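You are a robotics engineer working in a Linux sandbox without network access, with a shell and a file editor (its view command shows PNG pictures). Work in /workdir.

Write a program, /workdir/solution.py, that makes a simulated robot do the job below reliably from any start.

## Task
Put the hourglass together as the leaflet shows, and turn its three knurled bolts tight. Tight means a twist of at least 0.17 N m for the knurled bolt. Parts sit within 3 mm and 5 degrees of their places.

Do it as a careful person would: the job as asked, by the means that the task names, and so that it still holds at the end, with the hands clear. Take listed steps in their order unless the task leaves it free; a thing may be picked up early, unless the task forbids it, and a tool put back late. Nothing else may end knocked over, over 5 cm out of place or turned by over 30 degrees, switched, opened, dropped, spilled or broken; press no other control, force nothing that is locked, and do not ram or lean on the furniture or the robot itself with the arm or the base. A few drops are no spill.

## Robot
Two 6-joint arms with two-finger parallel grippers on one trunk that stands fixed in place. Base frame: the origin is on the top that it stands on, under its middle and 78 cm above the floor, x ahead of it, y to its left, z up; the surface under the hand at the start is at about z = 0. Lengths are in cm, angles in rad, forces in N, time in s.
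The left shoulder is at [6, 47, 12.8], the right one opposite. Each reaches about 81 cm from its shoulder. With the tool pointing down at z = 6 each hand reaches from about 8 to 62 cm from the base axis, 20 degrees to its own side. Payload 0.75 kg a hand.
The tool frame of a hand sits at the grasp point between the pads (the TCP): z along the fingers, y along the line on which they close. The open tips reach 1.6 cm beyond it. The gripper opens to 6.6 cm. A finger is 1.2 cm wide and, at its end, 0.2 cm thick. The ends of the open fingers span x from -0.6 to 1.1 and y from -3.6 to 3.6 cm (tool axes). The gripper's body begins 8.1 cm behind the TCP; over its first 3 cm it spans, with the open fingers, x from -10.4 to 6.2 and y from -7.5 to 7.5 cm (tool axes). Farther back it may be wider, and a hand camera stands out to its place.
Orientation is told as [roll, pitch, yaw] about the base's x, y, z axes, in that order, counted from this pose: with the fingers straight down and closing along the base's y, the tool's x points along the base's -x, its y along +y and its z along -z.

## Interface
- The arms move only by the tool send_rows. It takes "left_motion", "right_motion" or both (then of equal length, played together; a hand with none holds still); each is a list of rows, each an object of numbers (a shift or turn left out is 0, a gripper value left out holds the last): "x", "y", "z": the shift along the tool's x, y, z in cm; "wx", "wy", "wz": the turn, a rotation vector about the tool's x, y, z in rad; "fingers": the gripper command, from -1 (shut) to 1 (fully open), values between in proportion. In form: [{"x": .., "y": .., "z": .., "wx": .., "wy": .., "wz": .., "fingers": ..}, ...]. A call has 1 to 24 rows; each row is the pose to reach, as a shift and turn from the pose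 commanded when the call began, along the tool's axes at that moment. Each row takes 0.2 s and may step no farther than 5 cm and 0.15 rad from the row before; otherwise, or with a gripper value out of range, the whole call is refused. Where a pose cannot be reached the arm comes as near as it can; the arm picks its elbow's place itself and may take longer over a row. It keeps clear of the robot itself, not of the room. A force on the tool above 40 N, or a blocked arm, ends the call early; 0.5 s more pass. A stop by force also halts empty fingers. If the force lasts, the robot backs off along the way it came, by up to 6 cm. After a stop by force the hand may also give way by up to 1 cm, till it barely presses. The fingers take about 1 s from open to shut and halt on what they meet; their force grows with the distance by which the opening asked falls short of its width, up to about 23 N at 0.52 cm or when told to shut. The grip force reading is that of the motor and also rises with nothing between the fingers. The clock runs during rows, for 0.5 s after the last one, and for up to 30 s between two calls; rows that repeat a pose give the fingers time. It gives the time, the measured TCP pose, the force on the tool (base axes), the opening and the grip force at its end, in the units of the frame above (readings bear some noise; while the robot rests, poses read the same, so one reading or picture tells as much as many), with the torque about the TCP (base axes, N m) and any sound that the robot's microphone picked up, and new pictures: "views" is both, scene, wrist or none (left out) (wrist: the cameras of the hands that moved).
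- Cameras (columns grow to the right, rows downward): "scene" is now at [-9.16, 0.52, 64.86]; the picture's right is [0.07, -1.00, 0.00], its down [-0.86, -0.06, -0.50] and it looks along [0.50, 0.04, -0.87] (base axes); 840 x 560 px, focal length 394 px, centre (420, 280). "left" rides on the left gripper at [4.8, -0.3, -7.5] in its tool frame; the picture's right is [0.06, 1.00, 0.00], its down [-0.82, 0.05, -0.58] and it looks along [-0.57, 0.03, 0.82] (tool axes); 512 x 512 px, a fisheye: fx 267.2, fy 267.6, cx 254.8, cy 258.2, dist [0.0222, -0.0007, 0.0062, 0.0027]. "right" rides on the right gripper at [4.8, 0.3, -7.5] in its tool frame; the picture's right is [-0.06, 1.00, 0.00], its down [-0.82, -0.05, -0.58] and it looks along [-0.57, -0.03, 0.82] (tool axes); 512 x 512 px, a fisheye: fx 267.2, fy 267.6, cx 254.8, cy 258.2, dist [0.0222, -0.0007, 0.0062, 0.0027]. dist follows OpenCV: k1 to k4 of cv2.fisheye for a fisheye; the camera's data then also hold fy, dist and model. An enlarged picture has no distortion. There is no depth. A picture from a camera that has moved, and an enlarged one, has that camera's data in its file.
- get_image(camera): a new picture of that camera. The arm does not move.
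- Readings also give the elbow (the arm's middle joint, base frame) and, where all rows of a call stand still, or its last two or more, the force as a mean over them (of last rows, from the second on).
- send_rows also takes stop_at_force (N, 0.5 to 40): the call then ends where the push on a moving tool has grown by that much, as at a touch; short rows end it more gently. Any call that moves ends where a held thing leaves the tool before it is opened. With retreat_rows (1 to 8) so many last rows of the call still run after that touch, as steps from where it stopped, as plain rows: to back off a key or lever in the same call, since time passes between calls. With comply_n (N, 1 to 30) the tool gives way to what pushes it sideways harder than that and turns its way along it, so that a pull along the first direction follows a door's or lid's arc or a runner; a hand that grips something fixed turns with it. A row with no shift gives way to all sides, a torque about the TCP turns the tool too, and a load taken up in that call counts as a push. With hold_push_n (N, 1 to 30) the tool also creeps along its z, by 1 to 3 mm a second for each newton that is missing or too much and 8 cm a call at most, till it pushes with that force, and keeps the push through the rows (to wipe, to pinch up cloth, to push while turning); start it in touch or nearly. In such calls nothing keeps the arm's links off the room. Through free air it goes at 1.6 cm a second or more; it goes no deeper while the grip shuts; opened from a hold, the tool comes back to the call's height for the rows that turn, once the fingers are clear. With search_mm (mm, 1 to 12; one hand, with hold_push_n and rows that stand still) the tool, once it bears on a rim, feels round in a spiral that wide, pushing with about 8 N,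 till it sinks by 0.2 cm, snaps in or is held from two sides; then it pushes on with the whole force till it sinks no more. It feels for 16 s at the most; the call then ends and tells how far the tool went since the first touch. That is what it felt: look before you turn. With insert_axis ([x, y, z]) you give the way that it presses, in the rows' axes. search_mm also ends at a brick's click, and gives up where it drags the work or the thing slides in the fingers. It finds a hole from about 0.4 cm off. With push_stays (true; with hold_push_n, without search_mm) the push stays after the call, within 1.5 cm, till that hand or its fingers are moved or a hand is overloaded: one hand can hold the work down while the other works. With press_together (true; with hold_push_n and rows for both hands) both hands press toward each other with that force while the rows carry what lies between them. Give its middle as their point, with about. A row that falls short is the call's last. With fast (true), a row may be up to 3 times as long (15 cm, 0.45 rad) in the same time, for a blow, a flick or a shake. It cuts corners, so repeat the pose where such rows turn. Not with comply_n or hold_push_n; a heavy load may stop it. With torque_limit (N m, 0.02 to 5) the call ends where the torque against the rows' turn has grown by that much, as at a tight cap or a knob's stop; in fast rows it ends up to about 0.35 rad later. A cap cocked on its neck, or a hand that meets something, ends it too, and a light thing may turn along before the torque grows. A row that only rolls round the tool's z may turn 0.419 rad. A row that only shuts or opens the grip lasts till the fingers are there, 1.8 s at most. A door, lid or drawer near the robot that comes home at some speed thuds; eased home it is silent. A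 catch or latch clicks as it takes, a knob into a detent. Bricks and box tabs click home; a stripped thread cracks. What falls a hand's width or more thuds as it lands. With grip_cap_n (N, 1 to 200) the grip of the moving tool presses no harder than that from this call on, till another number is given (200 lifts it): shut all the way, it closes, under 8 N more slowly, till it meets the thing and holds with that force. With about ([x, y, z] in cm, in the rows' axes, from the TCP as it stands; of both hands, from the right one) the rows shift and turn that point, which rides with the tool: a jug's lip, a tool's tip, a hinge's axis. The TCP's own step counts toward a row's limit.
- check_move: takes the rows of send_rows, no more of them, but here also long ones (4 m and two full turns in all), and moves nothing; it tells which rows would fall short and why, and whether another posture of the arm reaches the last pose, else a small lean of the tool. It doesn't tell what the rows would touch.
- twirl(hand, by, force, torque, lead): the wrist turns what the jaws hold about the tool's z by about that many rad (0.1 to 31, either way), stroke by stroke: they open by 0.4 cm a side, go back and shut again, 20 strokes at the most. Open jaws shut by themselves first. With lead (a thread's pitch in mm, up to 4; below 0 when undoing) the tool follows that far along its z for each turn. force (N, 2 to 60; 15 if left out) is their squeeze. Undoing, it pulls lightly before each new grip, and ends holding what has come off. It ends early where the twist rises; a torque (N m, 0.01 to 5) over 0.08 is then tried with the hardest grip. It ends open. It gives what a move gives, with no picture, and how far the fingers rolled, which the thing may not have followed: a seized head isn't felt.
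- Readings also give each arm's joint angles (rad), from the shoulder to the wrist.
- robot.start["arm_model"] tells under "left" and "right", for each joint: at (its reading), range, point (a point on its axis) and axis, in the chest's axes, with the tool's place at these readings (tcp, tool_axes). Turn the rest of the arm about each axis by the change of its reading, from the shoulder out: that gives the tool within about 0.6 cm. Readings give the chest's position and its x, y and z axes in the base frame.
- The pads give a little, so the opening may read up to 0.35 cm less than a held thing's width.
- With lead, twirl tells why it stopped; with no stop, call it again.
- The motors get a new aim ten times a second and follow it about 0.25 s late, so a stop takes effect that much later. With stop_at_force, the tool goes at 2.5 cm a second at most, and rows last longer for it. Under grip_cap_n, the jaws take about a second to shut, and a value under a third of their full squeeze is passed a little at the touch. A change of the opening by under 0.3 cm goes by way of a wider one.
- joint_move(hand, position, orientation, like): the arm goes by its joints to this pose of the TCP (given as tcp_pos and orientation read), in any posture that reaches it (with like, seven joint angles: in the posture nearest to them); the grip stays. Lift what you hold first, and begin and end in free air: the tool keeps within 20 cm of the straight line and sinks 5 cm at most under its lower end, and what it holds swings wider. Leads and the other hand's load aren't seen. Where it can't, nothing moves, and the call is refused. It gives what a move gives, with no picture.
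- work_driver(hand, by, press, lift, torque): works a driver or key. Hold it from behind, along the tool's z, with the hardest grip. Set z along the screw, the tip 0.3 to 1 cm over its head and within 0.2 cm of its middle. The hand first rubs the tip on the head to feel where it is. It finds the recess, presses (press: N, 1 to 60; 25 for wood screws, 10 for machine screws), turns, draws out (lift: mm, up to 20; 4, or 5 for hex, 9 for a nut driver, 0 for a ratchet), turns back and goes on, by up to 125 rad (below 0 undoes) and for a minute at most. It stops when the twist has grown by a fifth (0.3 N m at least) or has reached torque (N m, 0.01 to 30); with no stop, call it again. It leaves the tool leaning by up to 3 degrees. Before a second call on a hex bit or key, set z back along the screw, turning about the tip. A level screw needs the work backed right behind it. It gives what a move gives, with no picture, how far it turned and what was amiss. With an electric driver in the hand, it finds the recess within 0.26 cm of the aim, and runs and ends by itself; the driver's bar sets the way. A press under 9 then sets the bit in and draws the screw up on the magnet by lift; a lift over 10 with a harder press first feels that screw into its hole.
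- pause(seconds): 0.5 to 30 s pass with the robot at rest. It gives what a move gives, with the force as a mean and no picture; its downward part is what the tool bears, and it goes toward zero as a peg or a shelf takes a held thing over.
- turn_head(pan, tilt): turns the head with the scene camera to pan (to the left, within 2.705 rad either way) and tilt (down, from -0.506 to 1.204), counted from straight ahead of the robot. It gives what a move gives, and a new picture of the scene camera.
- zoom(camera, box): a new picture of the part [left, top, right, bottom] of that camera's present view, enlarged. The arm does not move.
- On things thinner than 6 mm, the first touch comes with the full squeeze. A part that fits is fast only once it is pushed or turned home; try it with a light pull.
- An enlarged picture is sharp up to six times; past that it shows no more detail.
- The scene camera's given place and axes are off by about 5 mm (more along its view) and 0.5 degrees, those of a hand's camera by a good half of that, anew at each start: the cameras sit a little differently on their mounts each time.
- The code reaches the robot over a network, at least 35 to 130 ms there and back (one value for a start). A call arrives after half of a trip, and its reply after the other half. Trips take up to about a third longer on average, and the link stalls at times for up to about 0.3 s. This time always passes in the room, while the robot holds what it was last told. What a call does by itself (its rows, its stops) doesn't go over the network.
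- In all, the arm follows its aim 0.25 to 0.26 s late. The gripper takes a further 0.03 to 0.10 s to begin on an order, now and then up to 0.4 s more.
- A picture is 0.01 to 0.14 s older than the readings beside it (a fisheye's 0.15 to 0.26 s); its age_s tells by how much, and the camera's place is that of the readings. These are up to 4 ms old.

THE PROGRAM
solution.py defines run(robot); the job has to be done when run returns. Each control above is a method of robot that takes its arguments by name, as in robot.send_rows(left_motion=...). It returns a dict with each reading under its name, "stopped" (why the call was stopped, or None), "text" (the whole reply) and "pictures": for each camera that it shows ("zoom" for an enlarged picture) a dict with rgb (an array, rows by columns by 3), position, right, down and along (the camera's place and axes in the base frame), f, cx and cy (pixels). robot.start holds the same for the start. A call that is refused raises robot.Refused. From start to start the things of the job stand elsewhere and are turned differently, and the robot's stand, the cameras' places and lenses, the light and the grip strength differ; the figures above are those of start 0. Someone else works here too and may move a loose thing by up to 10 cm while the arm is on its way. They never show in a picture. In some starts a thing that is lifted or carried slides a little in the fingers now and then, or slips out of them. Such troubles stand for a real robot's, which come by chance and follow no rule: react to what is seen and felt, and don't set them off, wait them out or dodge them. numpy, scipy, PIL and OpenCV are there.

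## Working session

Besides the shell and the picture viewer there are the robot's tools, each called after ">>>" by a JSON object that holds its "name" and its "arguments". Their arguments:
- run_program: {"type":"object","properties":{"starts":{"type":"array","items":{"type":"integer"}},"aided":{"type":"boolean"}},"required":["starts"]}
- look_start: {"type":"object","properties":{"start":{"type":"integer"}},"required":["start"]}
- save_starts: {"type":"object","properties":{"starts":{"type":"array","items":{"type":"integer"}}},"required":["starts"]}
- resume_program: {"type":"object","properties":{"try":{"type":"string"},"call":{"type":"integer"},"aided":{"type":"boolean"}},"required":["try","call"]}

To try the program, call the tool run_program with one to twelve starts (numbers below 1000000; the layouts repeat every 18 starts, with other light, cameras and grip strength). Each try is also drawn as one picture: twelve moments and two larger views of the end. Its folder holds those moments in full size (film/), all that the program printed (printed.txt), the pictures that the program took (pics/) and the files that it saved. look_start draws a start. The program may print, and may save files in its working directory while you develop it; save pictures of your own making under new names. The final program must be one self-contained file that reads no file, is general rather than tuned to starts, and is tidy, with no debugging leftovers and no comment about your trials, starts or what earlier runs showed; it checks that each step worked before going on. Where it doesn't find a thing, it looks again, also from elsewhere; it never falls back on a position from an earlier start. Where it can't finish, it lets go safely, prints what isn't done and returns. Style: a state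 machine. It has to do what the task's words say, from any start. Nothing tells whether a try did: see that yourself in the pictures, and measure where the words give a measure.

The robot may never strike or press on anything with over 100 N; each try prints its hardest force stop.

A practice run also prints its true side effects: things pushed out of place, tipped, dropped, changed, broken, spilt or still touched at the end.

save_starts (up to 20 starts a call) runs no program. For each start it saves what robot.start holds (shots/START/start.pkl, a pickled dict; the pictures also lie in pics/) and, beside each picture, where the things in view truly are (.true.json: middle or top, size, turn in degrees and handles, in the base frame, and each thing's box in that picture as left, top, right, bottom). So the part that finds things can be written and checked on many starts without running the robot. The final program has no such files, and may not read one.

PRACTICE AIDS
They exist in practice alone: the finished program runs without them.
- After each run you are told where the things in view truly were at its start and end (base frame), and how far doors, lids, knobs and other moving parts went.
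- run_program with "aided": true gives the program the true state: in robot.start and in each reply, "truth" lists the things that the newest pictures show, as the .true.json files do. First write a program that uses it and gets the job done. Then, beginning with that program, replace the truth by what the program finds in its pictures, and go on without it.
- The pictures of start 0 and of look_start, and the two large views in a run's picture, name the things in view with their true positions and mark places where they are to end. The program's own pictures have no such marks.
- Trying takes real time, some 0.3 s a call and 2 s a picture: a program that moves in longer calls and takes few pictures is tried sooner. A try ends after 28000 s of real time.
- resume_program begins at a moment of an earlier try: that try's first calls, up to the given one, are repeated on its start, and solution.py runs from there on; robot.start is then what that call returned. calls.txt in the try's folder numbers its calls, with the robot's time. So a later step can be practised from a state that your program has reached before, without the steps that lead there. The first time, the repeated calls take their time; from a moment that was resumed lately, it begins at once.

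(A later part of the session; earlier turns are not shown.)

```bash
cd /workdir && cat src/f_world.py src/g_plan.py
```

```text
# ---------------------------------------------------------------------------- seeing and finding

class Link:
    """Passes calls to the robot and its readings to the arms."""

    def __init__(self, robot):
        self.robot, self.arms = robot, []

    def call(self, name, **arguments):
        try:
            reply = getattr(self.robot, name)(**arguments)
        except self.robot.Refused as refusal:
            raise Trouble(f"{name} was refused: {refusal}") from refusal
        if "left_tcp_pos" in reply:
            for arm in self.arms:
                arm.update(reply)
        return reply


# A picture with its camera and the readings of that camera's arm.
Shot = namedtuple("Shot", "view camera q")
SIGHT_ERROR = np.diag(np.array([0.012, 0.012, 0.02, 0.002, 0.002, 0.002]) ** 2)
JOLT = (0.25, 0.25, 0.25, 0.05, 0.05, 0.03)


class World:
    """The arms, the cameras and the parts, with all that is believed about them."""

    def __init__(self, robot):
        self.link, self.belief, self.chance = Link(robot), Belief(), np.random.default_rng(0)
        self.arms = self.link.arms = [Arm(self.link, self.belief, side, robot.start) for side in ("left", "right")]
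        for arm in self.arms:
            arm.camera = HandCamera(self.belief, arm, robot.start["pictures"][arm.side])
        counts = [(BASE, 1), (PLATE, 1), (PILLAR, 3), (BOLT, 3), (GLASS, 1), (RING, 2)]
        self.parts = [Part(self.belief, f"{kind.name} {i + 1}", kind) for kind, count in counts for i in range(count)]
        self.base, self.scene, self.clutter = self.parts[0], None, []

    def other(self, arm):
        return self.arms[arm is self.arms[0]]

    def turn_head(self, pan, tilt):
        self.scene = SceneCamera(self.belief, self.link.call("turn_head", pan=pan, tilt=tilt)["pictures"]["scene"])

    def shoot(self, camera, balls=None):
        """A new picture with the robot blanked out, enlarged on these balls if any are given."""
        back, whole, reach = inverse(camera.at()), camera.whole, 200.0
        if balls is None:
            picture = self.link.call("get_image", camera=camera.name)["pictures"][camera.name]
        else:
            C = apply(back, balls[:, :3])
            U, distance = whole.project(C), np.linalg.norm(C, axis=1)
            pad = (whole.focal[0] * (balls[:, 3] + 0.7) / distance)[:, None]
            low, high, reach = (U - pad).min(0), (U + pad).max(0), distance.max() + 6
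            half = whole.size * np.clip(((high - low) / whole.size).max(), 1 / 6, 0.6) / 2
            centre = np.clip((low + high) / 2, half, whole.size - half)
            box = [int(c) for c in (*(centre - half), *(centre + half))]
            picture = self.link.call("zoom", camera=camera.name, box=box)["pictures"]["zoom"]
        view = View(picture, camera.table_tone)
        for arm in self.arms:
            tool, own = back @ arm.at(), camera is arm.camera
            for side, (first, last) in itertools.product((-1, 1), ((0, 3), (2, 5), (4, 7))):
                if norm(tool[:3, 3]) < reach:
                    view.blank(apply(tool, finger_corners(arm.gap, side, first, last, 0.12 if own else 0.2)))
            for *middle, radius in [] if own else arm.balls()[2 * len(FINGER_BALLS):]:
                middle = apply(back, middle)
                if radius < norm(middle) < reach:
                    view.blank(middle + np.array(circle(1.1 * radius, 0, 12)) @ turn_onto(UP, middle).T)
        return Shot(view, camera, None if camera is self.scene else camera.arm.q)

    def sight(self, shot, part):
        """A part in a picture, fitted from where it is believed to be; None if too little of it would show."""
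        def relation(x):
            return inverse(shot.camera.at(x, shot.q)) @ part.at(x) @ pose(part.kind.middle)

        slopes = self.belief.slopes(relation, shot.camera.blocks() + part.blocks())
        back = inverse(shot.camera.at(q=shot.q))
        blockers = [(p.kind.screen, back @ p.at()) for p in self.parts
                    if p.known and p is not part and norm(p.middle() - part.middle()) < 22]
        sight = Sight(shot.view, part.kind, relation(None), slopes @ self.belief.cov @ slopes.T + SIGHT_ERROR, blockers)
        return None if sight.trace.count < 20 else (sight.solve(self.chance), relation, slopes)

    def study(self, shot, part, least=0.45):
        """Takes in what a picture shows of a part. True if it is there, False if not, None if it is hidden.

        A part that fits poorly may have been jolted, so it is looked for once more in a wider range.
        """
        found = self.sight(shot, part)
        if found is None:
            return None
        if found[0].merit() < 0.7:
            firm = self.belief.cov.copy()
            self.belief.loosen(part.name, JOLT)
            wider = self.sight(shot, part)
            if wider[0].merit() > max(found[0].merit() + 0.15, 0.55):
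                found = wider
            else:
                self.belief.cov = firm
        sight, relation, slopes = found
        if sight.support < least or sight.surprise > 6 or sight.trace.count < 15:
            return False
        self.belief.absorb(relation, slopes, sight)
        return True

    def look(self, camera, parts, balls=None):
        shot = self.shoot(camera, balls)
        return [self.study(shot, part) for part in parts]

    def rate(self, kind, origins, R, shots):
        """How well the pictures agree with a part at each origin, turned by R."""
        total, weight = np.zeros(len(origins)), np.full(len(origins), 0.3)
        for shot, mask in shots:
            T, axes = shot.camera.at(q=shot.q), R.T[None]
            if kind.turned:
                side = unit(np.cross(R[:, 2], T[:3, 3] - origins - R @ kind.middle))
                axes = np.stack([side, np.cross(R[:, 2], side), 0 * side + R[:, 2]], 1)
            U = shot.view.project(apply(inverse(T), origins[:, None] + kind.stencil @ axes))
            shown = shot.view.shows(U)
            found = sample(mask, U) * shown
            inside, outside = (found[:, part].sum(1) / np.maximum(shown[:, part].sum(1), 1)
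                               for part in (slice(kind.inside), slice(kind.inside, None)))
            share = shown.mean(1) ** 3 * (2 if shot.camera is self.scene else 1)
            total, weight = total + share * (inside - outside), weight + share
        return total / weight

    def find(self, kind, shots, stances):
        """Likely poses for a part of this kind, the best first. Stances are its poses over the origin."""
        masked = [(shot, shot.view.mask(kind.material)) for shot in shots]
        grid = np.stack(np.meshgrid(np.arange(2, 58.0), np.arange(-36, 48.0), [0.0]), -1).reshape(-1, 3)
        fine = np.stack(np.meshgrid(*[np.linspace(-0.6, 0.6, 5)] * 2, [0.0]), -1).reshape(-1, 3)
        found = []
        for T in stances:
            origins = grid + T[:3, 3]
            near = origins[self.rate(kind, origins, T[:3, :3], masked[:3]) > 0.05]
            if len(near):
                near = near[np.argsort(-self.rate(kind, near, T[:3, :3], masked))[:30]]
                near = (near[:, None] + fine).reshape(-1, 3)
                found += zip(self.rate(kind, near, T[:3, :3], masked), (pose(p, T[:3, :3]) for p in near))
        return sorted((f for f in found if f[0] > 0.25), key=lambda f: -f[0])

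    def place_found(self, part, found):
        """Puts the part at the best found pose that no other part takes up."""
        part.known = False
        taken = np.vstack([FIXTURES] + [p.cylinders() for p in self.parts if p.known])
        for _, T in found:
            balls = np.c_[apply(T, part.kind.balls[:, :3]), part.kind.balls[:, 3]]
            if gaps(balls, taken).min() > -0.3:
                tilt = 0.02 if part.kind.level else 0.004
                part.put(T, [0.5, 0.5, 0.3 if part.kind is GLASS else 0.05, tilt, tilt, 0.01 if part.kind.turned else 0.1])
                return True
        return False

    def turn_base(self, view):
        """Turns the base so that its three holes lie on the darkest spots of their circle."""
        T, turns = self.base.at(), np.linspace(-THIRD / 2, THIRD / 2, 120, False)
        spots = np.array([SEATS @ rot_z(a).T + 2.4 * UP for a in turns])
        U = view.project(apply(inverse(self.scene.at()) @ T, spots))
        brightness = tone(sample(cv2.GaussianBlur(view.smooth, (0, 0), 5), U))[..., 0].sum(1)
        self.base.put(T @ pose(R=rot_z(turns[brightness.argmin()])), [0.3, 0.3, 0.02, 0.002, 0.002, 0.03])

    def map_clutter(self, view):
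        """Distances to whatever else stands on the table: low stands, and tall things at its edges."""
        grid = np.stack(np.meshgrid(np.arange(0, 80, 0.5), np.arange(-60, 60, 0.5), [0.0]), -1)[:, :, 0]
        U = view.project(apply(inverse(self.scene.at()), grid))
        tones, shown = view.tones(sample(view.smooth, U)), view.shows(U)
        pale = shown & (tones[..., 2] < -0.14) & (tones[..., 1] < -0.05) & (tones[..., 0] > -0.6)
        green = shown & (marble(tones) > 0.5)
        apart = np.linalg.norm(grid - self.base.at()[:3, 3], axis=-1) > 9.5
        for part in self.parts:
            if part.known and part.kind is GLASS:
                pale &= np.linalg.norm(grid - part.at()[:3, 3], axis=-1) > 3
        self.clutter = []
        for cells, height, pad in ((pale & apart, 4.0, 0.0), (green & apart, 13.0, 1.5),
                                   (pale & (grid[..., 0] > 54) & (np.abs(grid[..., 1]) < 25), 27.0, 0.0)):
            cells = cv2.morphologyEx(cells.astype(np.uint8), cv2.MORPH_OPEN, np.ones((7, 7), np.uint8))
            self.clutter.append((np.minimum(cv2.distanceTransform(1 - cells, cv2.DIST_L2, 5) / 2 - pad, 50), height))

    def clutter_gap(self, balls):
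        cells = np.clip((balls[:, :2] + (0, 60)) * 2, 0, (159, 239)).astype(int)
        return min([50.0] + [(np.hypot(np.maximum(distance[cells[:, 1], cells[:, 0]], 0),
                                       np.maximum(balls[:, 2] - height, 0)) - balls[:, 3]).min()
                             for distance, height in self.clutter])


# The camera post and the feet of the arms, as rows of middle, axis, radius and half length.
FIXTURES = np.array([(0, 0, 1.5, 0, 0, 1, 5.5, 1.5), (0, 0, 35, 0, 0, 1, 3, 35)] + [
    (6, y, z, 0, 0, 1, radius, z) for y in (-47, 47) for radius, z in ((11, 1.5), (7.5, 9))], float)


def gaps(balls, cylinders):
    """The gap between each ball and each cylinder; below zero where they overlap."""
    d = balls[:, None, :3] - cylinders[:, :3]
    along = (d * cylinders[:, 3:6]).sum(-1)
    out = np.sqrt(np.maximum((d * d).sum(-1) - along ** 2, 0)) - cylinders[:, 6]
    along = np.abs(along) - cylinders[:, 7]
    return np.minimum(np.maximum(out, along), 0) + np.hypot(np.maximum(out, 0), np.maximum(along, 0)) - balls[:, 3:]


def ball_gap(a, b):
    return (np.linalg.norm(a[:, None, :3] - b[:, :3], axis=-1) - a[:, 3:] - b[:, 3]).min()


def stances(kind):
    """The poses in which a part may be laid out, over the origin."""
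    turns = [0] if kind is not PLATE else np.linspace(0, THIRD, 10, False)
    return [pose(UP * kind.level, rot_z(a)) for a in turns]


# ---------------------------------------------------------------------------- planning moves

class Room:
    """What one arm has to keep clear of, as things stand now."""

    def __init__(self, world, arm, ignore=()):
        self.world, self.arm = world, arm
        parts = [p for p in world.parts if p.known and p not in ignore and p is not arm.load]
        self.cylinders = np.vstack([FIXTURES] + [p.cylinders() for p in parts])
        self.partner, self.load = world.other(arm).balls(), None
        if arm.load is not None:
            balls = arm.load.balls()
            self.load = np.c_[apply(inverse(arm.at()), balls[:, :3]), balls[:, 3]]

    def parts_gap(self, q, gap=None):
        """The hand's least gap to the parts and the fixtures."""
        return gaps(self.arm.balls(q, gap), self.cylinders).min()

    def gap(self, q, gap=None):
        """The least gap of the arm and its load to anything at all."""
        balls = self.arm.balls(q, gap)
        if self.load is not None:
            balls = np.vstack([balls, np.c_[apply(self.arm.at(q=q), self.load[:, :3]), self.load[:, 3]]])
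        return min(gaps(balls, self.cylinders).min(), (balls[:, 2] - balls[:, 3]).min(),
                   self.world.clutter_gap(balls), ball_gap(balls, self.partner) - 1)

    def route(self, goal, gap=None):
        """The shortest clear way to the readings goal. A load is carried as low as it can be."""
        arm, gap = self.arm, max(self.arm.gap, gap or 0)
        point = TIP if self.load is None else (inverse(arm.at()) @ arm.load.at())[:3, 3]
        start, end = apply(arm.at(), point), apply(arm.at(q=goal), point)
        ends, across = (self.gap(arm.q, gap), self.gap(goal, gap)), unit(np.cross(end - start, UP))
        ways, low = [()], min(start[2], end[2])
        for rise, aside, inset in itertools.product((0, 2, 4, 7, 10, 13, 17, 21, 26), (0, -6, 6, -12, 12, -19, 19),
                                                    (0, 0.15, 0.35)):
            vias = [start + inset * (end - start), end + inset * (start - end)]
            ways.append([np.r_[via[:2], low + rise] + aside * across for via in vias])

        def cost(vias):
            corners = np.array([start, *vias, end])
            height = corners[:, 2].max() * (0 if self.load is None else 3)
            return np.linalg.norm(np.diff(corners, axis=0), axis=1).sum() + height

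        for margin in (2.5, 1.2):
            for vias in sorted(ways, key=cost):
                if self.passes(vias, start, end, ends, margin):
                    path = arm.line(goal, vias, point)
                    if path is not None and all(self.clears(q, gap, point, start, end, ends, margin) for q in path):
                        return path
        return None

    def passes(self, vias, start, end, ends, margin):
        """A quick test of the leading point alone."""
        corners = np.array([start, *vias, end])
        P = np.linspace(corners[:-1], corners[1:], 10).reshape(-1, 3)
        return (gaps(np.c_[P, 0 * P[:, 0]], self.cylinders).min(1) > self.needed(P, start, end, ends, margin)).all()

    def clears(self, q, gap, point, start, end, ends, margin):
        return self.gap(q, gap) > self.needed(apply(self.arm.at(q=q), point), start, end, ends, margin)

    @staticmethod
    def needed(P, start, end, ends, margin):
        """The gap to keep: the margin, or less close to a start or an end that is narrow itself."""
        near = [gap + 0.2 * np.linalg.norm(P - at, axis=-1) for gap, at in zip(ends, (start, end))]
        return np.minimum(np.minimum(*near), margin) - 0.3


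def travel(world, arm, goal, gap=None):
    """Takes an arm to the readings goal by a clear way; the other arm makes room if it has to."""
    if goal is None:
        raise Trouble(f"the {arm.side} arm cannot reach")
    if arm.adrift and Room(world, arm).gap(arm.q) > 1.5:
        arm.jump(arm.q)
    path, partner = Room(world, arm).route(goal, gap), world.other(arm)
    if path is None and np.abs(partner.q - partner.home).max() > 0.1:
        clearing = Room(world, partner).route(partner.home)
        if clearing is not None:
            partner.follow(clearing)
            path = Room(world, arm).route(goal, gap)
    if path is None:
        raise Trouble(f"no clear way for the {arm.side} arm")
    arm.follow(path, gap)


def withdraw(world, arm, distance):
    """Draws the open fingers up or back from what stands between them."""
    room, T, options = Room(world, arm), arm.at(), []
    for way, tilt, share in itertools.product((UP, unit(UP - T[:3, 2]), -T[:3, 2]), (0, 0.15, -0.15, 0.3), (1, 0.6)):
        goal = arm.joints_for(shifted(T @ pose(TIP, rot_y(-tilt)) @ pose(-TIP), way * distance * share))
        path = arm.line(goal, pace=0.9) if arm.leeway(goal) > 0.03 else None
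        if path is not None:
            clear = np.array([room.gap(q) for q in path])
            options.append((np.minimum(clear, 2).mean() + 3 * min(clear.min(), 0.5) - abs(tilt) + share, path))
    if not options:
        raise Trouble(f"the {arm.side} arm cannot draw back")
    arm.follow(max(options, key=lambda option: option[0])[1])


def bearing(arm, point):
    return math.atan2(point[1] - arm.shoulder[1], point[0] - arm.shoulder[0])


def facing(arm, point, turn, elevation, distance, roll=0.0):
    """Readings at which the hand's camera looks past the fingertips at a point, turned from its bearing."""
    R = tool_axes(bearing(arm, point) + turn, math.pi / 2 - elevation - 0.25) @ rot_z(roll)
    eye = point - distance * R @ rot_y(-0.25)[:, 2]
    return arm.joints_for(pose(eye - R @ arm.camera.mount[:3, 3], R))


def vantages(world, arm, points, worker):
    """Readings from which an arm sees these points well, from another side than the worker; the best first."""
    room, middle = Room(world, arm), points.mean(0)
    theirs = unit(worker.camera.at()[:3, 3] - middle)
    blocking = np.vstack([FIXTURES] + [p.cylinders() for p in world.parts[1:] if p.known and p is not worker.load])
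    hand, options = worker.balls(), []
    for view in itertools.product(np.linspace(-1.5, 1.5, 13), (0.2, 0.35, 0.5, 0.7, 0.9), (21, 26, 32)):
        q = facing(arm, middle, *view)
        if arm.leeway(q) < 0.1:
            continue
        eye = arm.camera.at(q=q)[:3, 3]
        rays = np.linspace(points + 2.6 * unit(eye - points), eye, 14).reshape(-1, 3)
        rays = np.c_[rays, 0 * rays[:, 0]]
        free = min(gaps(rays, blocking).min(), ball_gap(rays, hand), world.clutter_gap(rays) + 0.5)
        cost = (3 * abs(unit(eye - middle) @ theirs) + view[1] + view[2] / 15 + 2 * max(1 - free, 0)
                + 0.5 * np.abs(q - arm.q).max())
        options.append((cost, q))
    for _, q in sorted(options, key=lambda option: option[0]):
        if room.gap(q, 6.6) > 3 and ball_gap(arm.balls(q, 6.6), hand) > 7:
            yield q


def post_watcher(world, worker, points):
    """Sends the other arm to watch these points, if there is a place and a way for it."""
    arm = world.other(worker)
    if arm.adrift and Room(world, arm).gap(arm.q) > 1.5:
        arm.jump(arm.q)
    for q in itertools.islice(vantages(world, arm, points, worker), 4):
        path = Room(world, arm).route(q, 6.6)
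        if path is not None:
            return arm.follow(path, 6.6)


def grasps(part):
    """Poses of the tool that hold a part, in the part's frame, with their pitch. A lying part is held askew."""
    kind, tilt = part.kind, lean(part.at())
    pitches = kind.grip.pitches * (tilt < 0.9) + (0.75, 0.95, 1.15) * (tilt > 0.2)
    turns = [(a, 0) for a in np.linspace(0, 2 * math.pi, 24, False)] if kind.turned else \
        list(itertools.product((0, THIRD, -THIRD), (0, math.pi)))
    for pitch, (about_part, about_grip) in itertools.product(pitches, turns):
        s = math.sin(pitch)
        hold = pose(kind.grip.point + UP * 0.5 * s, tool_axes(about_grip, pitch)) @ pose(UP * 0.7 * s * s - TIP)
        yield pitch, pose(R=rot_z(about_part)) @ hold


def hover_over(part, grasp):
    """How far the tool must rise from this grasp to be well above the part."""
    balls = part.balls()
    return (balls[:, 2] + balls[:, 3]).max() - apply(part.at() @ grasp, TIP)[2] + 2.5


def awkwardness(room, T, rises, gap, least=0.1):
    """How poor the tool pose T is, with these rises above it; infinite if it will not do at all."""
    arm = room.arm
    path = [arm.joints_for(shifted(T, UP * rise)) for rise in rises]
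    leeway = min(arm.leeway(q) for q in path)
    if leeway < 0.5 * least + 0.04:
        return math.inf
    balls = arm.balls(path[0], gap)
    clear = min(room.parts_gap(q, gap) for q in path)
    if clear < least or (balls[:, 2] - balls[:, 3]).min() < -0.1:
        return math.inf
    body = gaps(balls[-len(BODY_BALLS) - 6:], room.cylinders).min()
    return (3 * max(1.5 - clear, 0) + max(3 - body, 0) + max(1.5 - room.world.clutter_gap(balls), 0)
            + 10 * max(0.2 - leeway, 0) + 0.25 * abs(path[0][5]) + 0.5 * abs(path[0][3]) + 2 * max(0.6 - path[0][4], 0))


def best_spin(room, kind, goal, grasp, rises, least=0.1):
    """The cost and the tool pose of the best way to hold a part at its goal."""
    poses = [goal @ pose(R=rot_z(a)) @ grasp for a in np.linspace(0, 2 * math.pi, 24 if kind.turned else 3, False)]
    return min(((awkwardness(room, T, rises, kind.grip.width + 1.2, least), T) for T in poses), key=lambda o: o[0])


def plan_grasp(world, parts, goal, rises):
    """The part, the arm and the grasp with which one of these parts is best taken to its goal."""
    best, kind = (math.inf, None), parts[0].kind
    for arm in world.arms:
        placing = {}
        for part in parts:
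            room = Room(world, arm, [part])
            for pitch, grasp in grasps(part):
                hover = max(hover_over(part, grasp), kind.grip.rise)
                cost = awkwardness(room, part.at() @ grasp, (0, hover), kind.grip.opening)
                if cost < best[0]:
                    key = pitch if kind.turned else grasp.tobytes()
                    if key not in placing:
                        placing[key] = best_spin(room, kind, goal, grasp, rises, -0.05)[0]
                    cost += placing[key] + 0.02 * norm(part.middle() - goal[:3, 3])
                    best = min(best, (cost, (part, arm, grasp)), key=lambda o: o[0])
    if best[1] is None:
        raise Trouble(f"no way to take the {kind.name} to its place")
    return best[1]


def plan_turning(world, bolt):
    """The arm and the tool's axes for turning a bolt from above; the tool leans only if it must."""
    options, head = [], apply(bolt.at(), HEAD_GRIP)
    for arm, pitch, turn in itertools.product(world.arms, (0, 0.025, 0.05, 0.08, 0.12), (0, 0.6, -0.6)):
        R = tool_axes(bearing(arm, head), pitch) @ rot_z(turn)
        high = arm.joints_for(pose(head + 3.5 * UP, tool_axes(bearing(arm, head), pitch + 0.15) @ rot_z(turn)))
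        leeway = min(arm.leeway(arm.joints_for(pose(head + 0.3 * UP, R))), arm.leeway(high))
        if leeway > 0.03:
            options.append((40 * pitch + 3 * max(0.35 - leeway, 0) + 0.2 * abs(turn), arm, R))
    if not options:
        raise Trouble(f"no way to turn the {bolt.name}")
    return min(options, key=lambda option: option[0])[1:]
```

```bash
cd /workdir && cat src/h_job.py dev/hook.py dev/build.py dev/dv.py dev/t_plan.py dev/ov.py
```

```text
# ---------------------------------------------------------------------------- the job

# One step of the leaflet: the kind of part, the step whose part guides it (None: the base), its place
# on that part, and how deep it goes in.
Step = namedtuple("Step", "name kind on place depth")
STEPS = ([Step("lower ring", RING, None, UP * 1.8, 0.7), Step("sand glass", GLASS, None, UP * 2.4, 1.1),
          Step("upper ring", RING, 1, UP * 10.1, 1.1)]
         + [Step(f"pillar {k + 1}", PILLAR, None, seat + UP * 1.8, 0.7) for k, seat in enumerate(SEATS)]
         + [Step("top plate", PLATE, None, UP * 14.2, 0.7)]
         + [Step(f"bolt {k + 1}", BOLT, 3 + k, UP * 0, 13.6) for k in range(3)])
HOVER = 1.8
NUDGES = [np.zeros(3), np.zeros(3)] + [np.array(p) for p in circle(0.1, 0, 4)]
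VIEWS = ((0, 0.95, 41, 0), (0.7, 0.8, 42, 0), (0, 1.15, 33, 0.9), (0, 1.15, 33, -0.9), (-0.7, 0.8, 42, 0), (0, 0.65, 46, 0))


class Job:
    """The state machine. Each state is a method that does its work and names the next state."""

    def __init__(self, robot):
        self.world, self.state = World(robot), "find_base"
        self.fitted, self.tight, self.shots = [None] * len(STEPS), set(), []
        self.index = self.pecks = 0
        self.arm = self.part = self.grasp = None

    def run(self):
        while self.state:
            self.state = getattr(self, self.state)()

    @property
    def step(self):
        return STEPS[self.index]

    def support(self):
        return self.world.base if self.step.on is None else self.fitted[self.step.on]

    def goal(self):
        return self.support().at() @ pose(self.step.place)

    def rises(self):
        return 0, self.step.depth / 2, self.step.depth + HOVER

    def miss(self):
        """The part's offset from its place, in the axes of that place."""
        return inverse(self.goal()) @ self.part.at()

    def upright(self):
        """The part's turn about its axis, with the lean taken out and its holes over the pillars."""
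        R = self.miss()[:3, :3]
        R = turn_onto(R[:, 2], UP) @ R
        return R if self.part.kind.turned else rot_z(-wrap(heading(R), THIRD)) @ R

    def tool_for(self, height):
        """The tool pose that holds the part upright, so high over its place."""
        place = pose(UP * height + NUDGES[self.pecks % len(NUDGES)], self.upright())
        return self.goal() @ place @ inverse(self.part.at()) @ self.arm.at()

    def foot(self):
        """The held part's lower end, in the tool's frame."""
        return (inverse(self.arm.at()) @ self.part.at())[:3, 3]

    def watch(self):
        """Both hands look at the part and at what stands round its place."""
        world, part = self.world, self.part
        if self.arm.load is part:
            world.belief.loosen(part.name, [0.02, 0.02, 0.02, 0.006, 0.006, 0.003])
        high = part.kind in (PLATE, BOLT)
        marks = [world.base] + [p for p in self.fitted if p is not None and p is not part
                                and (p.kind in (PILLAR, PLATE) if high else p is self.support())]
        balls = np.vstack([p.balls() for p in marks + [part]])
        level = self.goal()[2, 3] + self.step.depth
        balls = balls[balls[:, 2] > level - 6] if high else balls[balls[:, 2] < level + 5]
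        return [world.look(arm.camera, marks + [part], balls)[-1] for arm in (self.arm, world.other(self.arm))]

    def find_base(self):
        world = self.world
        for arm in world.arms:
            arm.jump(arm.home)
        world.turn_head(0.0, 1.05)
        self.shots = [world.shoot(world.scene)]
        if not world.place_found(world.base, world.find(BASE, self.shots, stances(BASE))):
            raise Trouble("the base is not to be seen")
        close = world.shoot(world.scene, world.base.balls())
        world.study(close, world.base, least=0.3)
        world.turn_base(close.view)
        if not world.study(close, world.base):
            raise Trouble("the base is not to be made out")
        world.map_clutter(self.shots[0].view)
        return "calibrate"

    def calibrate(self):
        """Each hand looks at the base from several sides, which tells how its arm and camera truly stand."""
        world, shots = self.world, []
        for arm in world.arms:
            seen = []
            for view in VIEWS:
                q = facing(arm, world.base.middle(), *view)
                if arm.leeway(q) < 0.06 or Room(world, arm).gap(q) < 4:
                    continue
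                arm.follow(list(np.linspace(arm.q, q, 2 + int(norm(q - arm.q) / 0.11))[1:]), 6.6, free=False)
                seen.append(world.shoot(arm.camera))
                if not world.study(seen[-1], world.base):
                    seen.pop()
            if len(seen) < 2:
                raise Trouble(f"the {arm.side} camera does not find the base")
            arm.follow(list(np.linspace(arm.q, arm.home, 2 + int(norm(arm.home - arm.q) / 0.11))[1:]), free=False)
            shots.append(seen)
        self.shots += [shot for pair in itertools.zip_longest(*shots) for shot in pair if shot]
        return "survey"

    def survey(self):
        world = self.world
        for kind, parts in itertools.groupby(world.parts[1:], lambda p: p.kind):
            found = world.find(kind, self.shots, stances(kind))
            for part in parts:
                world.place_found(part, found)
        world.map_clutter(self.shots[0].view)
        self.shots = []
        return "choose"

    def choose(self):
        if None not in self.fitted:
            return "choose_bolt"
        self.index, self.pecks = self.fitted.index(None), 0
        loose = [p for p in self.world.parts if p.kind is self.step.kind and p.known and p not in self.fitted]
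        self.part, self.arm, self.grasp = plan_grasp(self.world, loose, self.goal(), self.rises())
        return "approach"

    def approach(self):
        world, arm, part = self.world, self.arm, self.part
        hover = hover_over(part, self.grasp)
        travel(world, arm, arm.joints_for(shifted(part.at() @ self.grasp, UP * hover)), part.kind.grip.opening)
        for rise, within in ((hover - 1.8, 0.2), (0, 0.15), (0, 0.1)):
            if not world.look(arm.camera, [part])[0]:
                raise Trouble(f"the {part.kind.name} is not where it was")
            arm.settle(shifted(part.at() @ self.grasp, UP * rise), within=within)
        return "grip"

    def grip(self):
        world, arm, part, grip = self.world, self.arm, self.part, self.part.kind.grip
        arm.fingers(0.0)
        if abs(arm.gap - grip.width) > 0.6:
            raise Trouble(f"the fingers did not close on the {part.kind.name}")
        part.put(part.at(), [0.12, 0.12, 0.1, 0.03, 0.03, 0.01 if part.kind.turned else 0.04], arm, grip.point)
        arm.load = part
        arm.glide(shifted(arm.at(), UP * (grip.rise + 0.3)), self.foot(), pace=0.8)
        if not world.look(arm.camera, [part])[0]:
            raise Trouble(f"the {part.kind.name} is not in the hand")
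        return "carry"

    def carry(self):
        world, arm, part = self.world, self.arm, self.part
        cost, T = best_spin(Room(world, arm), part.kind, self.goal(), inverse(part.at()) @ arm.at(), self.rises(), -0.3)
        if cost == math.inf:
            raise Trouble(f"no way to set down the {part.kind.name}")
        travel(world, arm, arm.joints_for(shifted(T, UP * self.rises()[-1])))
        post_watcher(world, arm, self.goal()[:3, 3] + np.outer(self.step.depth + np.array([0.2, 1.5]), UP))
        self.watch()
        return "align"

    def align(self):
        for height, within in ((0.8, 0.15), (0.35, 0.07), (0.35, 0.07), (0.35, 0.09)):
            self.arm.settle(self.tool_for(self.step.depth + height), self.foot(), within, pace=0.7)
            self.watch()
            left = inverse(self.arm.at()) @ self.tool_for(self.step.depth + 0.35)
            if height < 0.5 and norm(apply(left, self.foot()) - self.foot()) < 0.25 and \
                    norm(self.miss()[:2, 3] - NUDGES[self.pecks % len(NUDGES)][:2]) < within + 0.02:
                break
        return "insert"

    def insert(self):
        depth = self.step.depth
        for height in (depth - 1.5, depth - 5, 3, 0) if depth > 3 else (0,):
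            for push in (0.1, 0.4):
                self.arm.glide(self.tool_for(height - push), self.foot(), pace=0.5, free=False)
                if self.miss()[2, 3] < height + 0.1:
                    break
            self.watch()
            if self.miss()[2, 3] > height + 0.25:
                return "peck"
        return "release"

    def peck(self):
        self.pecks += 1
        if self.pecks >= len(NUDGES):
            raise Trouble(f"the {self.step.name} does not go in")
        self.arm.glide(self.tool_for(self.step.depth + 0.6), self.foot(), pace=0.7, free=False)
        self.watch()
        return "align"

    def release(self):
        world, arm, part = self.world, self.arm, self.part
        T, arm.load = part.at(), None
        part.put(T, [0.1, 0.1, 0.1, 0.02, 0.02, 0.01], self.support())
        arm.fingers(part.kind.grip.width + 1.2)
        withdraw(world, arm, hover_over(part, inverse(T) @ arm.at()))
        self.watch()
        tilt = 0.004 if part.kind is PILLAR else 0.002
        part.put(self.goal() @ pose(R=self.upright()), [0.03, 0.03, 0.05, tilt, tilt, 0.01], self.support())
        self.fitted[self.index] = part
        return "choose"

    def choose_bolt(self):
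        loose = [i for i, step in enumerate(STEPS) if step.kind is BOLT and i not in self.tight]
        if not loose:
            return "finish"
        self.index, self.pecks, self.part = loose[0], 0, self.fitted[loose[0]]
        self.arm, self.grasp = plan_turning(self.world, self.part)
        return "reach_head"

    def reach_head(self):
        world, arm, bolt, R = self.world, self.arm, self.part, self.grasp
        head = apply(bolt.at(), HEAD_GRIP)
        tilted = rot_vec(-0.15 * rot_z(bearing(arm, head))[:, 1]) @ R
        travel(world, arm, arm.joints_for(pose(head + 3.5 * UP, tilted)), BOLT.grip.opening)
        post_watcher(world, arm, head + np.outer([-1.0, 0.0], UP))
        for within in (0.15, 0.08):
            self.watch()
            arm.settle(pose(apply(bolt.at(), HEAD_GRIP), R), UP, within)
        return "tighten"

    def tighten(self):
        world, arm, bolt = self.world, self.arm, self.part
        for _ in range(5):
            arm.twirl(by=31, lead=0.8, torque=0.3)
            world.belief.loosen(bolt.name, [0.01, 0.01, 0.3, 0, 0, 0])
            self.watch()
            if self.miss()[2, 3] < -0.55:
                break
        self.tight.add(self.index)
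        arm.fingers(BOLT.grip.opening)
        withdraw(world, arm, 4)
        return "choose_bolt"

    def finish(self):
        for arm in self.world.arms:
            travel(self.world, arm, arm.home)
        return None


def run(robot):
    Job(robot).run()


# ======================= dev hooks (not part of the final program) =======================
import os, pickle, sys, time, traceback, types, json
np.set_printoptions(precision=3, suppress=True, linewidth=190)
DEV = types.SimpleNamespace(calls=0, clock=0, n=0, job=None, cpu=time.process_time(), reply=None, view=None, sights=[])
os.makedirs("ov", exist_ok=True); os.makedirs("ck", exist_ok=True)
LOG = open("log.txt", "w", buffering=1)
def log(*a): print(f"[{DEV.calls} {DEV.clock:.0f}s]", *a, file=LOG)
_print = print
def print(*a, **k):
    _print(*a, **k)
    if not k: _print(f"[{DEV.calls}] PRINT", *a, file=LOG)
_call = Link.call
def call(self, name, **kw):
    r = _call(self, name, **kw); DEV.calls += 1; DEV.clock = r.get("clock", DEV.clock); DEV.reply = r
    if "truth" in r: DEV.truth = r["truth"]
    if name in ("twirl", "pause") or r.get("stopped") or "out of reach" in r["text"] or "search_mm" in kw or "hold_push_n" in kw or "torque_limit" in kw:
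        log("  CALL", name, {k: v for k, v in kw.items() if "motion" not in k}, "->", r.get("stopped"), "|", " ".join(l for l in r["text"].split("\n") if not l.startswith(("left_", "right_", "chest", "head", "clock"))))
    return r
Link.call = call
_follow = Arm.follow
def follow(self, path, *a, **k):
    q0 = self.q
    try: return _follow(self, path, *a, **k)
    finally:
        T = self.at()
        log(f"  move {self.side[0]} n={len(path)} tip", apply(T, TIP).round(2), "err", (apply(T, TIP) - apply(self.at(q=path[-1]), TIP)).round(2), "dq", ((self.q - path[-1]) * 1e3).round(0), "F", self.force, "gap", self.gap, self.squeeze)
Arm.follow = follow
_fingers = Arm.fingers
def fingers(self, gap, **k):
    a = apply(self.at(), TIP); r = _fingers(self, gap, **k); log(f"  fingers {self.side[0]} {gap:.2f} -> {self.gap} f {self.squeeze} shift", (apply(self.at(), TIP) - a).round(2)); return r
Arm.fingers = fingers
_solve = Sight.solve
def solve(self, chance):
    d = self.doubt(); s = _solve(self, chance); s.dbt = d; DEV.sights.append(s); return s
Sight.solve = solve
_study = World.study
_absorb = Belief.absorb
def absorb(self, relation, slopes, sight): DEV.taken = sight; return _absorb(self, relation, slopes, sight)
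Belief.absorb = absorb
def study(self, shot, part, *a, **k):
    view, camera = shot.view, shot.camera
    DEV.sights = []; DEV.taken = None; r = _study(self, shot, part, *a, **k); s = DEV.taken or (DEV.sights[0] if DEV.sights else None)
    note = "" if len(DEV.sights) < 2 else ("JOLT from %.2f" if s is DEV.sights[1] else "(wide %.2f)") % DEV.sights[s is DEV.sights[0]].support
    if view is not DEV.view:
        DEV.view = view; DEV.im = (255 * (view.rgb / 255.) ** (1 / 1.4)).astype(np.uint8); DEV.im[view.clear == 0, 2] += 40; DEV.name = f"ov/{DEV.calls:04d}_{camera.name}.jpg"; DEV.name = DEV.name if not os.path.exists(DEV.name) else DEV.name[:-4] + f"_{len(os.listdir('ov'))}.jpg"
    if s is None: log(f"  see {camera.name[0]} {part.name}: hidden"); return r
    t = s.traced()
    if t.count:
        t.scan(4); tg, tr = t.match(np.zeros(t.count), 1.5); fin = 1.3 * max(1, .0012 * view.focal[0])
        for u, x, y in zip(t.start, tg, tr):
            cv2.circle(DEV.im, tuple(int(c) for c in np.round(u * 16)), 12, (255, 0, 0) if not r else (0, 255, 0) if y > .4 and abs(x) < fin else (255, 0, 255), -1, cv2.LINE_AA, 4)
    cv2.imwrite(DEV.name, DEV.im[..., ::-1], [1, 90])
    log(f"  see {camera.name[0]} {part.name}: {r} n {t.count} sup {s.support:.2f} sur {s.surprise:.1f} dbt {s.dbt:.1f} off", s.offset[:3].round(2), s.offset[3:].round(3), note)
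    return r
World.study = study
if hasattr(Job, "watch"):
    _watch = Job.watch
    def watch(self, *a, **k):
        r = _watch(self, *a, **k); m = self.miss(); R = self.goal()[:3, :3]
        log("  MISS", (R @ m[:3, 3]).round(3), "lean", (R @ m[:3, 2])[:2].round(3), "yaw %.3f" % wrap(heading(m), THIRD) if not self.part.kind.turned else "", r); return r
    Job.watch = watch
KINDS = {k.name: k for k in (BASE, RING, GLASS, PILLAR, PLATE, BOLT)}
class Pk(pickle.Pickler):
    def persistent_id(self, o):
        if isinstance(o, Kind): return ("kind", o.name)
        if o is DEV.robot: return ("robot", 0)
        if isinstance(o, (type, types.FunctionType)) and globals().get(o.__name__) is o and o.__module__ == Job.__module__: return ("global", o.__name__)
class Un(pickle.Unpickler):
    def persistent_load(self, p): return KINDS[p[1]] if p[0] == "kind" else DEV.robot if p[0] == "robot" else globals()[p[1]]
import copyreg
def _mk(cls, d):
    o = cls.__new__(cls); o.__dict__.update(d); return o
def _view_state(self): return {k: v for k, v in self.__dict__.items() if k not in ("smooth",)}
def _view_set(self, d): self.__dict__.update(d); self.smooth = cv2.GaussianBlur(self.rgb.astype(np.float32), (0, 0), 0.8)
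View.__getstate__, View.__setstate__ = _view_state, _view_set
def wrap_state(name):
    f = getattr(Job, name)
    def g(self):
        if self.state == name and not getattr(DEV, "inside", 0):
            log(f"STATE {name} step {self.index} cpu {time.process_time() - DEV.cpu:.0f}", getattr(self.arm, "side", ""), getattr(self.part, "name", ""))
            if name in ("survey", "choose", "carry", "align", "insert", "release", "tighten", "recover", "grip", "choose_bolt"):
                with open(f"ck/{DEV.calls:04d}_{name}.pkl", "wb") as o: Pk(o).dump((self, DEV.calls))
        try: r = f(self)
        except Trouble as e: log("TROUBLE", e); raise
        if name == "survey":
            for p in self.world.parts: log("  part", p.name, p.middle().round(1) if p.known else None)
        if name == "choose" and r == "approach":
            T = self.part.at() @ self.grasp; log("  grasp", self.arm.side, self.part.name, "tool z", T[:3, 2].round(2), "q", self.arm.joints_for(T).round(2))
        return r
    setattr(Job, name, g)
import re as _re, inspect as _ins
for _n in STATE_NAMES: 
    if hasattr(Job, _n): wrap_state(_n)
_run = run
def run(robot):
    DEV.robot = robot
    try:
        if RESUME:
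            with open(RESUME, "rb") as f: job, DEV.calls = Un(f).load()
            for arm in job.world.arms: arm.read(robot.start)
            if "experiment" in globals(): experiment(job)
            else: job.run()
        else: _run(robot)
    except Exception:
        _print(traceback.format_exc()[-900:]); log(traceback.format_exc())
    _print("calls", DEV.calls, "clock", DEV.clock, "cpu %.0f" % (time.process_time() - DEV.cpu))
"""build.py final | dev [checkpoint [experiment.py]]"""
import glob,sys,re,os
src=''.join(open(f).read() for f in sorted(glob.glob('/workdir/src/*.py'))).rstrip()+'\n'
if sys.argv[1]=='dev':
    job=open('/workdir/src/h_job.py').read()
    names=sorted(set(re.findall(r'"([a-z_]+)"',job))&set(re.findall(r'def (\w+)\(self\)',job)))
    ck=os.path.abspath(glob.glob(sys.argv[2])[0]) if len(sys.argv)>2 and sys.argv[2]!='-' else None
    src+=f'\nSTATE_NAMES = {names!r}\nRESUME = {ck!r}\n'+open('/workdir/dev/hook.py').read()
    if len(sys.argv)>3: src+=open(sys.argv[3]).read()
    print(ck)
compile(src,'solution.py','exec'); open('/workdir/solution.py','w').write(src)
import sys,glob,pickle,os,time,json
sys.path.insert(0,'/workdir/dev'); from mont import mont
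for f in sorted(glob.glob('/workdir/src/*.py')): exec(compile(open(f).read(),f,'exec'))
np.set_printoptions(precision=3,suppress=True,linewidth=170)
exec(open('/workdir/dev/draw.py').read())
# offline test of the planner on the true layouts
exec(open('/workdir/dev/dv.py').read())
def world_of(k):
    S=pickle.load(open(f'/workdir/shots/{k}/start.pkl','rb')); th=json.load(open(f'/workdir/shots/{k}/pics/000_scene.true.json'))['things']
    class R:
        start=S
        class Refused(Exception): pass
        def get_image(s,camera): return S
    job=Job(R()); w=job.world; w.scene=SceneCamera(w.belief,S['pictures']['scene']); shot=w.shoot(w.scene)
    return job,w,shot,th
if __name__=='__main__':
  import glob
  for k in map(int,sys.argv[1:]):
    job,w,shot,th=world_of(k); print(k,[ (t['name'][:14],t.get('centre'),t.get('turn')) for t in th][:0])
    for kind,parts in itertools.groupby(w.parts,lambda p:p.kind):
        ts=[t for t in th if {'base':'hourglass base','cork ring':'cork ring','sand glass':'sand glass','pillar':'pillar','top plate':'top plate','knurled bolt':'knurled bolt'}[kind.name] in t['name']]
        for p,t in zip(parts,ts): p.put(pose(np.array(t['centre'])-kind.middle,rot_z(w.chance.uniform(0,7)*(not kind.turned))),[.01]*6)
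    w.map_clutter(shot.view)
    for arm in w.arms:
        arm.q=arm.home; arm.adrift=False
        def follow(path,gap=None,free=True,arm=arm):
            arm.q=path[-1]; arm.gap=gap or arm.gap; arm.n=len(path)
        arm.follow=follow
    for i,st in enumerate(STEPS):
        t=time.time()
        try:
            job.index=i; loose=[p for p in w.parts if p.kind is st.kind and p.known and p not in job.fitted]
            if not loose: print('  missing',st.name); p=[p for p in w.parts if p.kind is st.kind and p not in job.fitted][0]; p.put(job.goal(),[.01]*6); job.fitted[i]=p; continue
            job.choose(); a,p,g=job.arm,job.part,job.grasp
            travel(w,a,a.joints_for(shifted(p.at()@g,UP*hover_over(p,g))),st.kind.grip.opening); n1=a.n
            a.q=a.joints_for(p.at()@g); c1=Room(w,a,[p]).parts_gap(a.q); p.put(p.at(),[.01]*6,a); a.load=p; a.gap=st.kind.grip.width
            a.q=a.joints_for(shifted(a.at(),UP*(st.kind.grip.rise+.3))); job.watch=lambda:None; o=w.other(a); o.n=0
            job.carry(); n2=a.n; a.q=a.joints_for(job.tool_for(0)); q=a.q; c2=Room(w,a).parts_gap(a.q,a.gap+1.2); a.load=None; T=p.at(); p.put(T,[.01]*6); a.gap+=1.2
            withdraw(w,a,hover_over(p,inverse(T)@a.at())); job.fitted[i]=p
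            print('  %-11s %s pitch %.2f clear %.1f %.1f rows %d %d watcher %d after %.1f  %.1fs'%(st.name,a.side[0],math.acos(-g[2,2]),c1,c2,n1,n2,o.n,Room(w,a).gap(a.q),time.time()-t),q.round(2))
        except Trouble as e:
            print('  FAIL',st.name,e); p=loose[0]; p.put(job.goal(),[.01]*6); job.fitted[i]=p
            for a in w.arms: a.q=a.home; a.load=None
    for i in (7,8,9):
        try:
            a,R=plan_turning(w,job.fitted[i]); print('  turn',a.side[0],'lean %.3f'%math.acos(min(1,-R[2,2])),a.joints_for(pose(apply(job.fitted[i].at(),HEAD_GRIP),R)).round(2))
        except Trouble as e: print('  FAIL',e)
import sys,glob; sys.path.insert(0,'/workdir/dev'); from mont import mont
d=glob.glob(f'/workdir/runs/{sys.argv[1]}')[0]
fs=[(glob.glob(f'{d}/ov/{int(a):04d}*.jpg')+glob.glob(f'{d}/pics/{int(a):03d}*.png'))[0] if a.isdigit() else glob.glob(f'{d}/pics/{int(a[1:]):03d}*.png')[0] for a in sys.argv[3:]]
mont(fs,int(sys.argv[2]),h=512)
```

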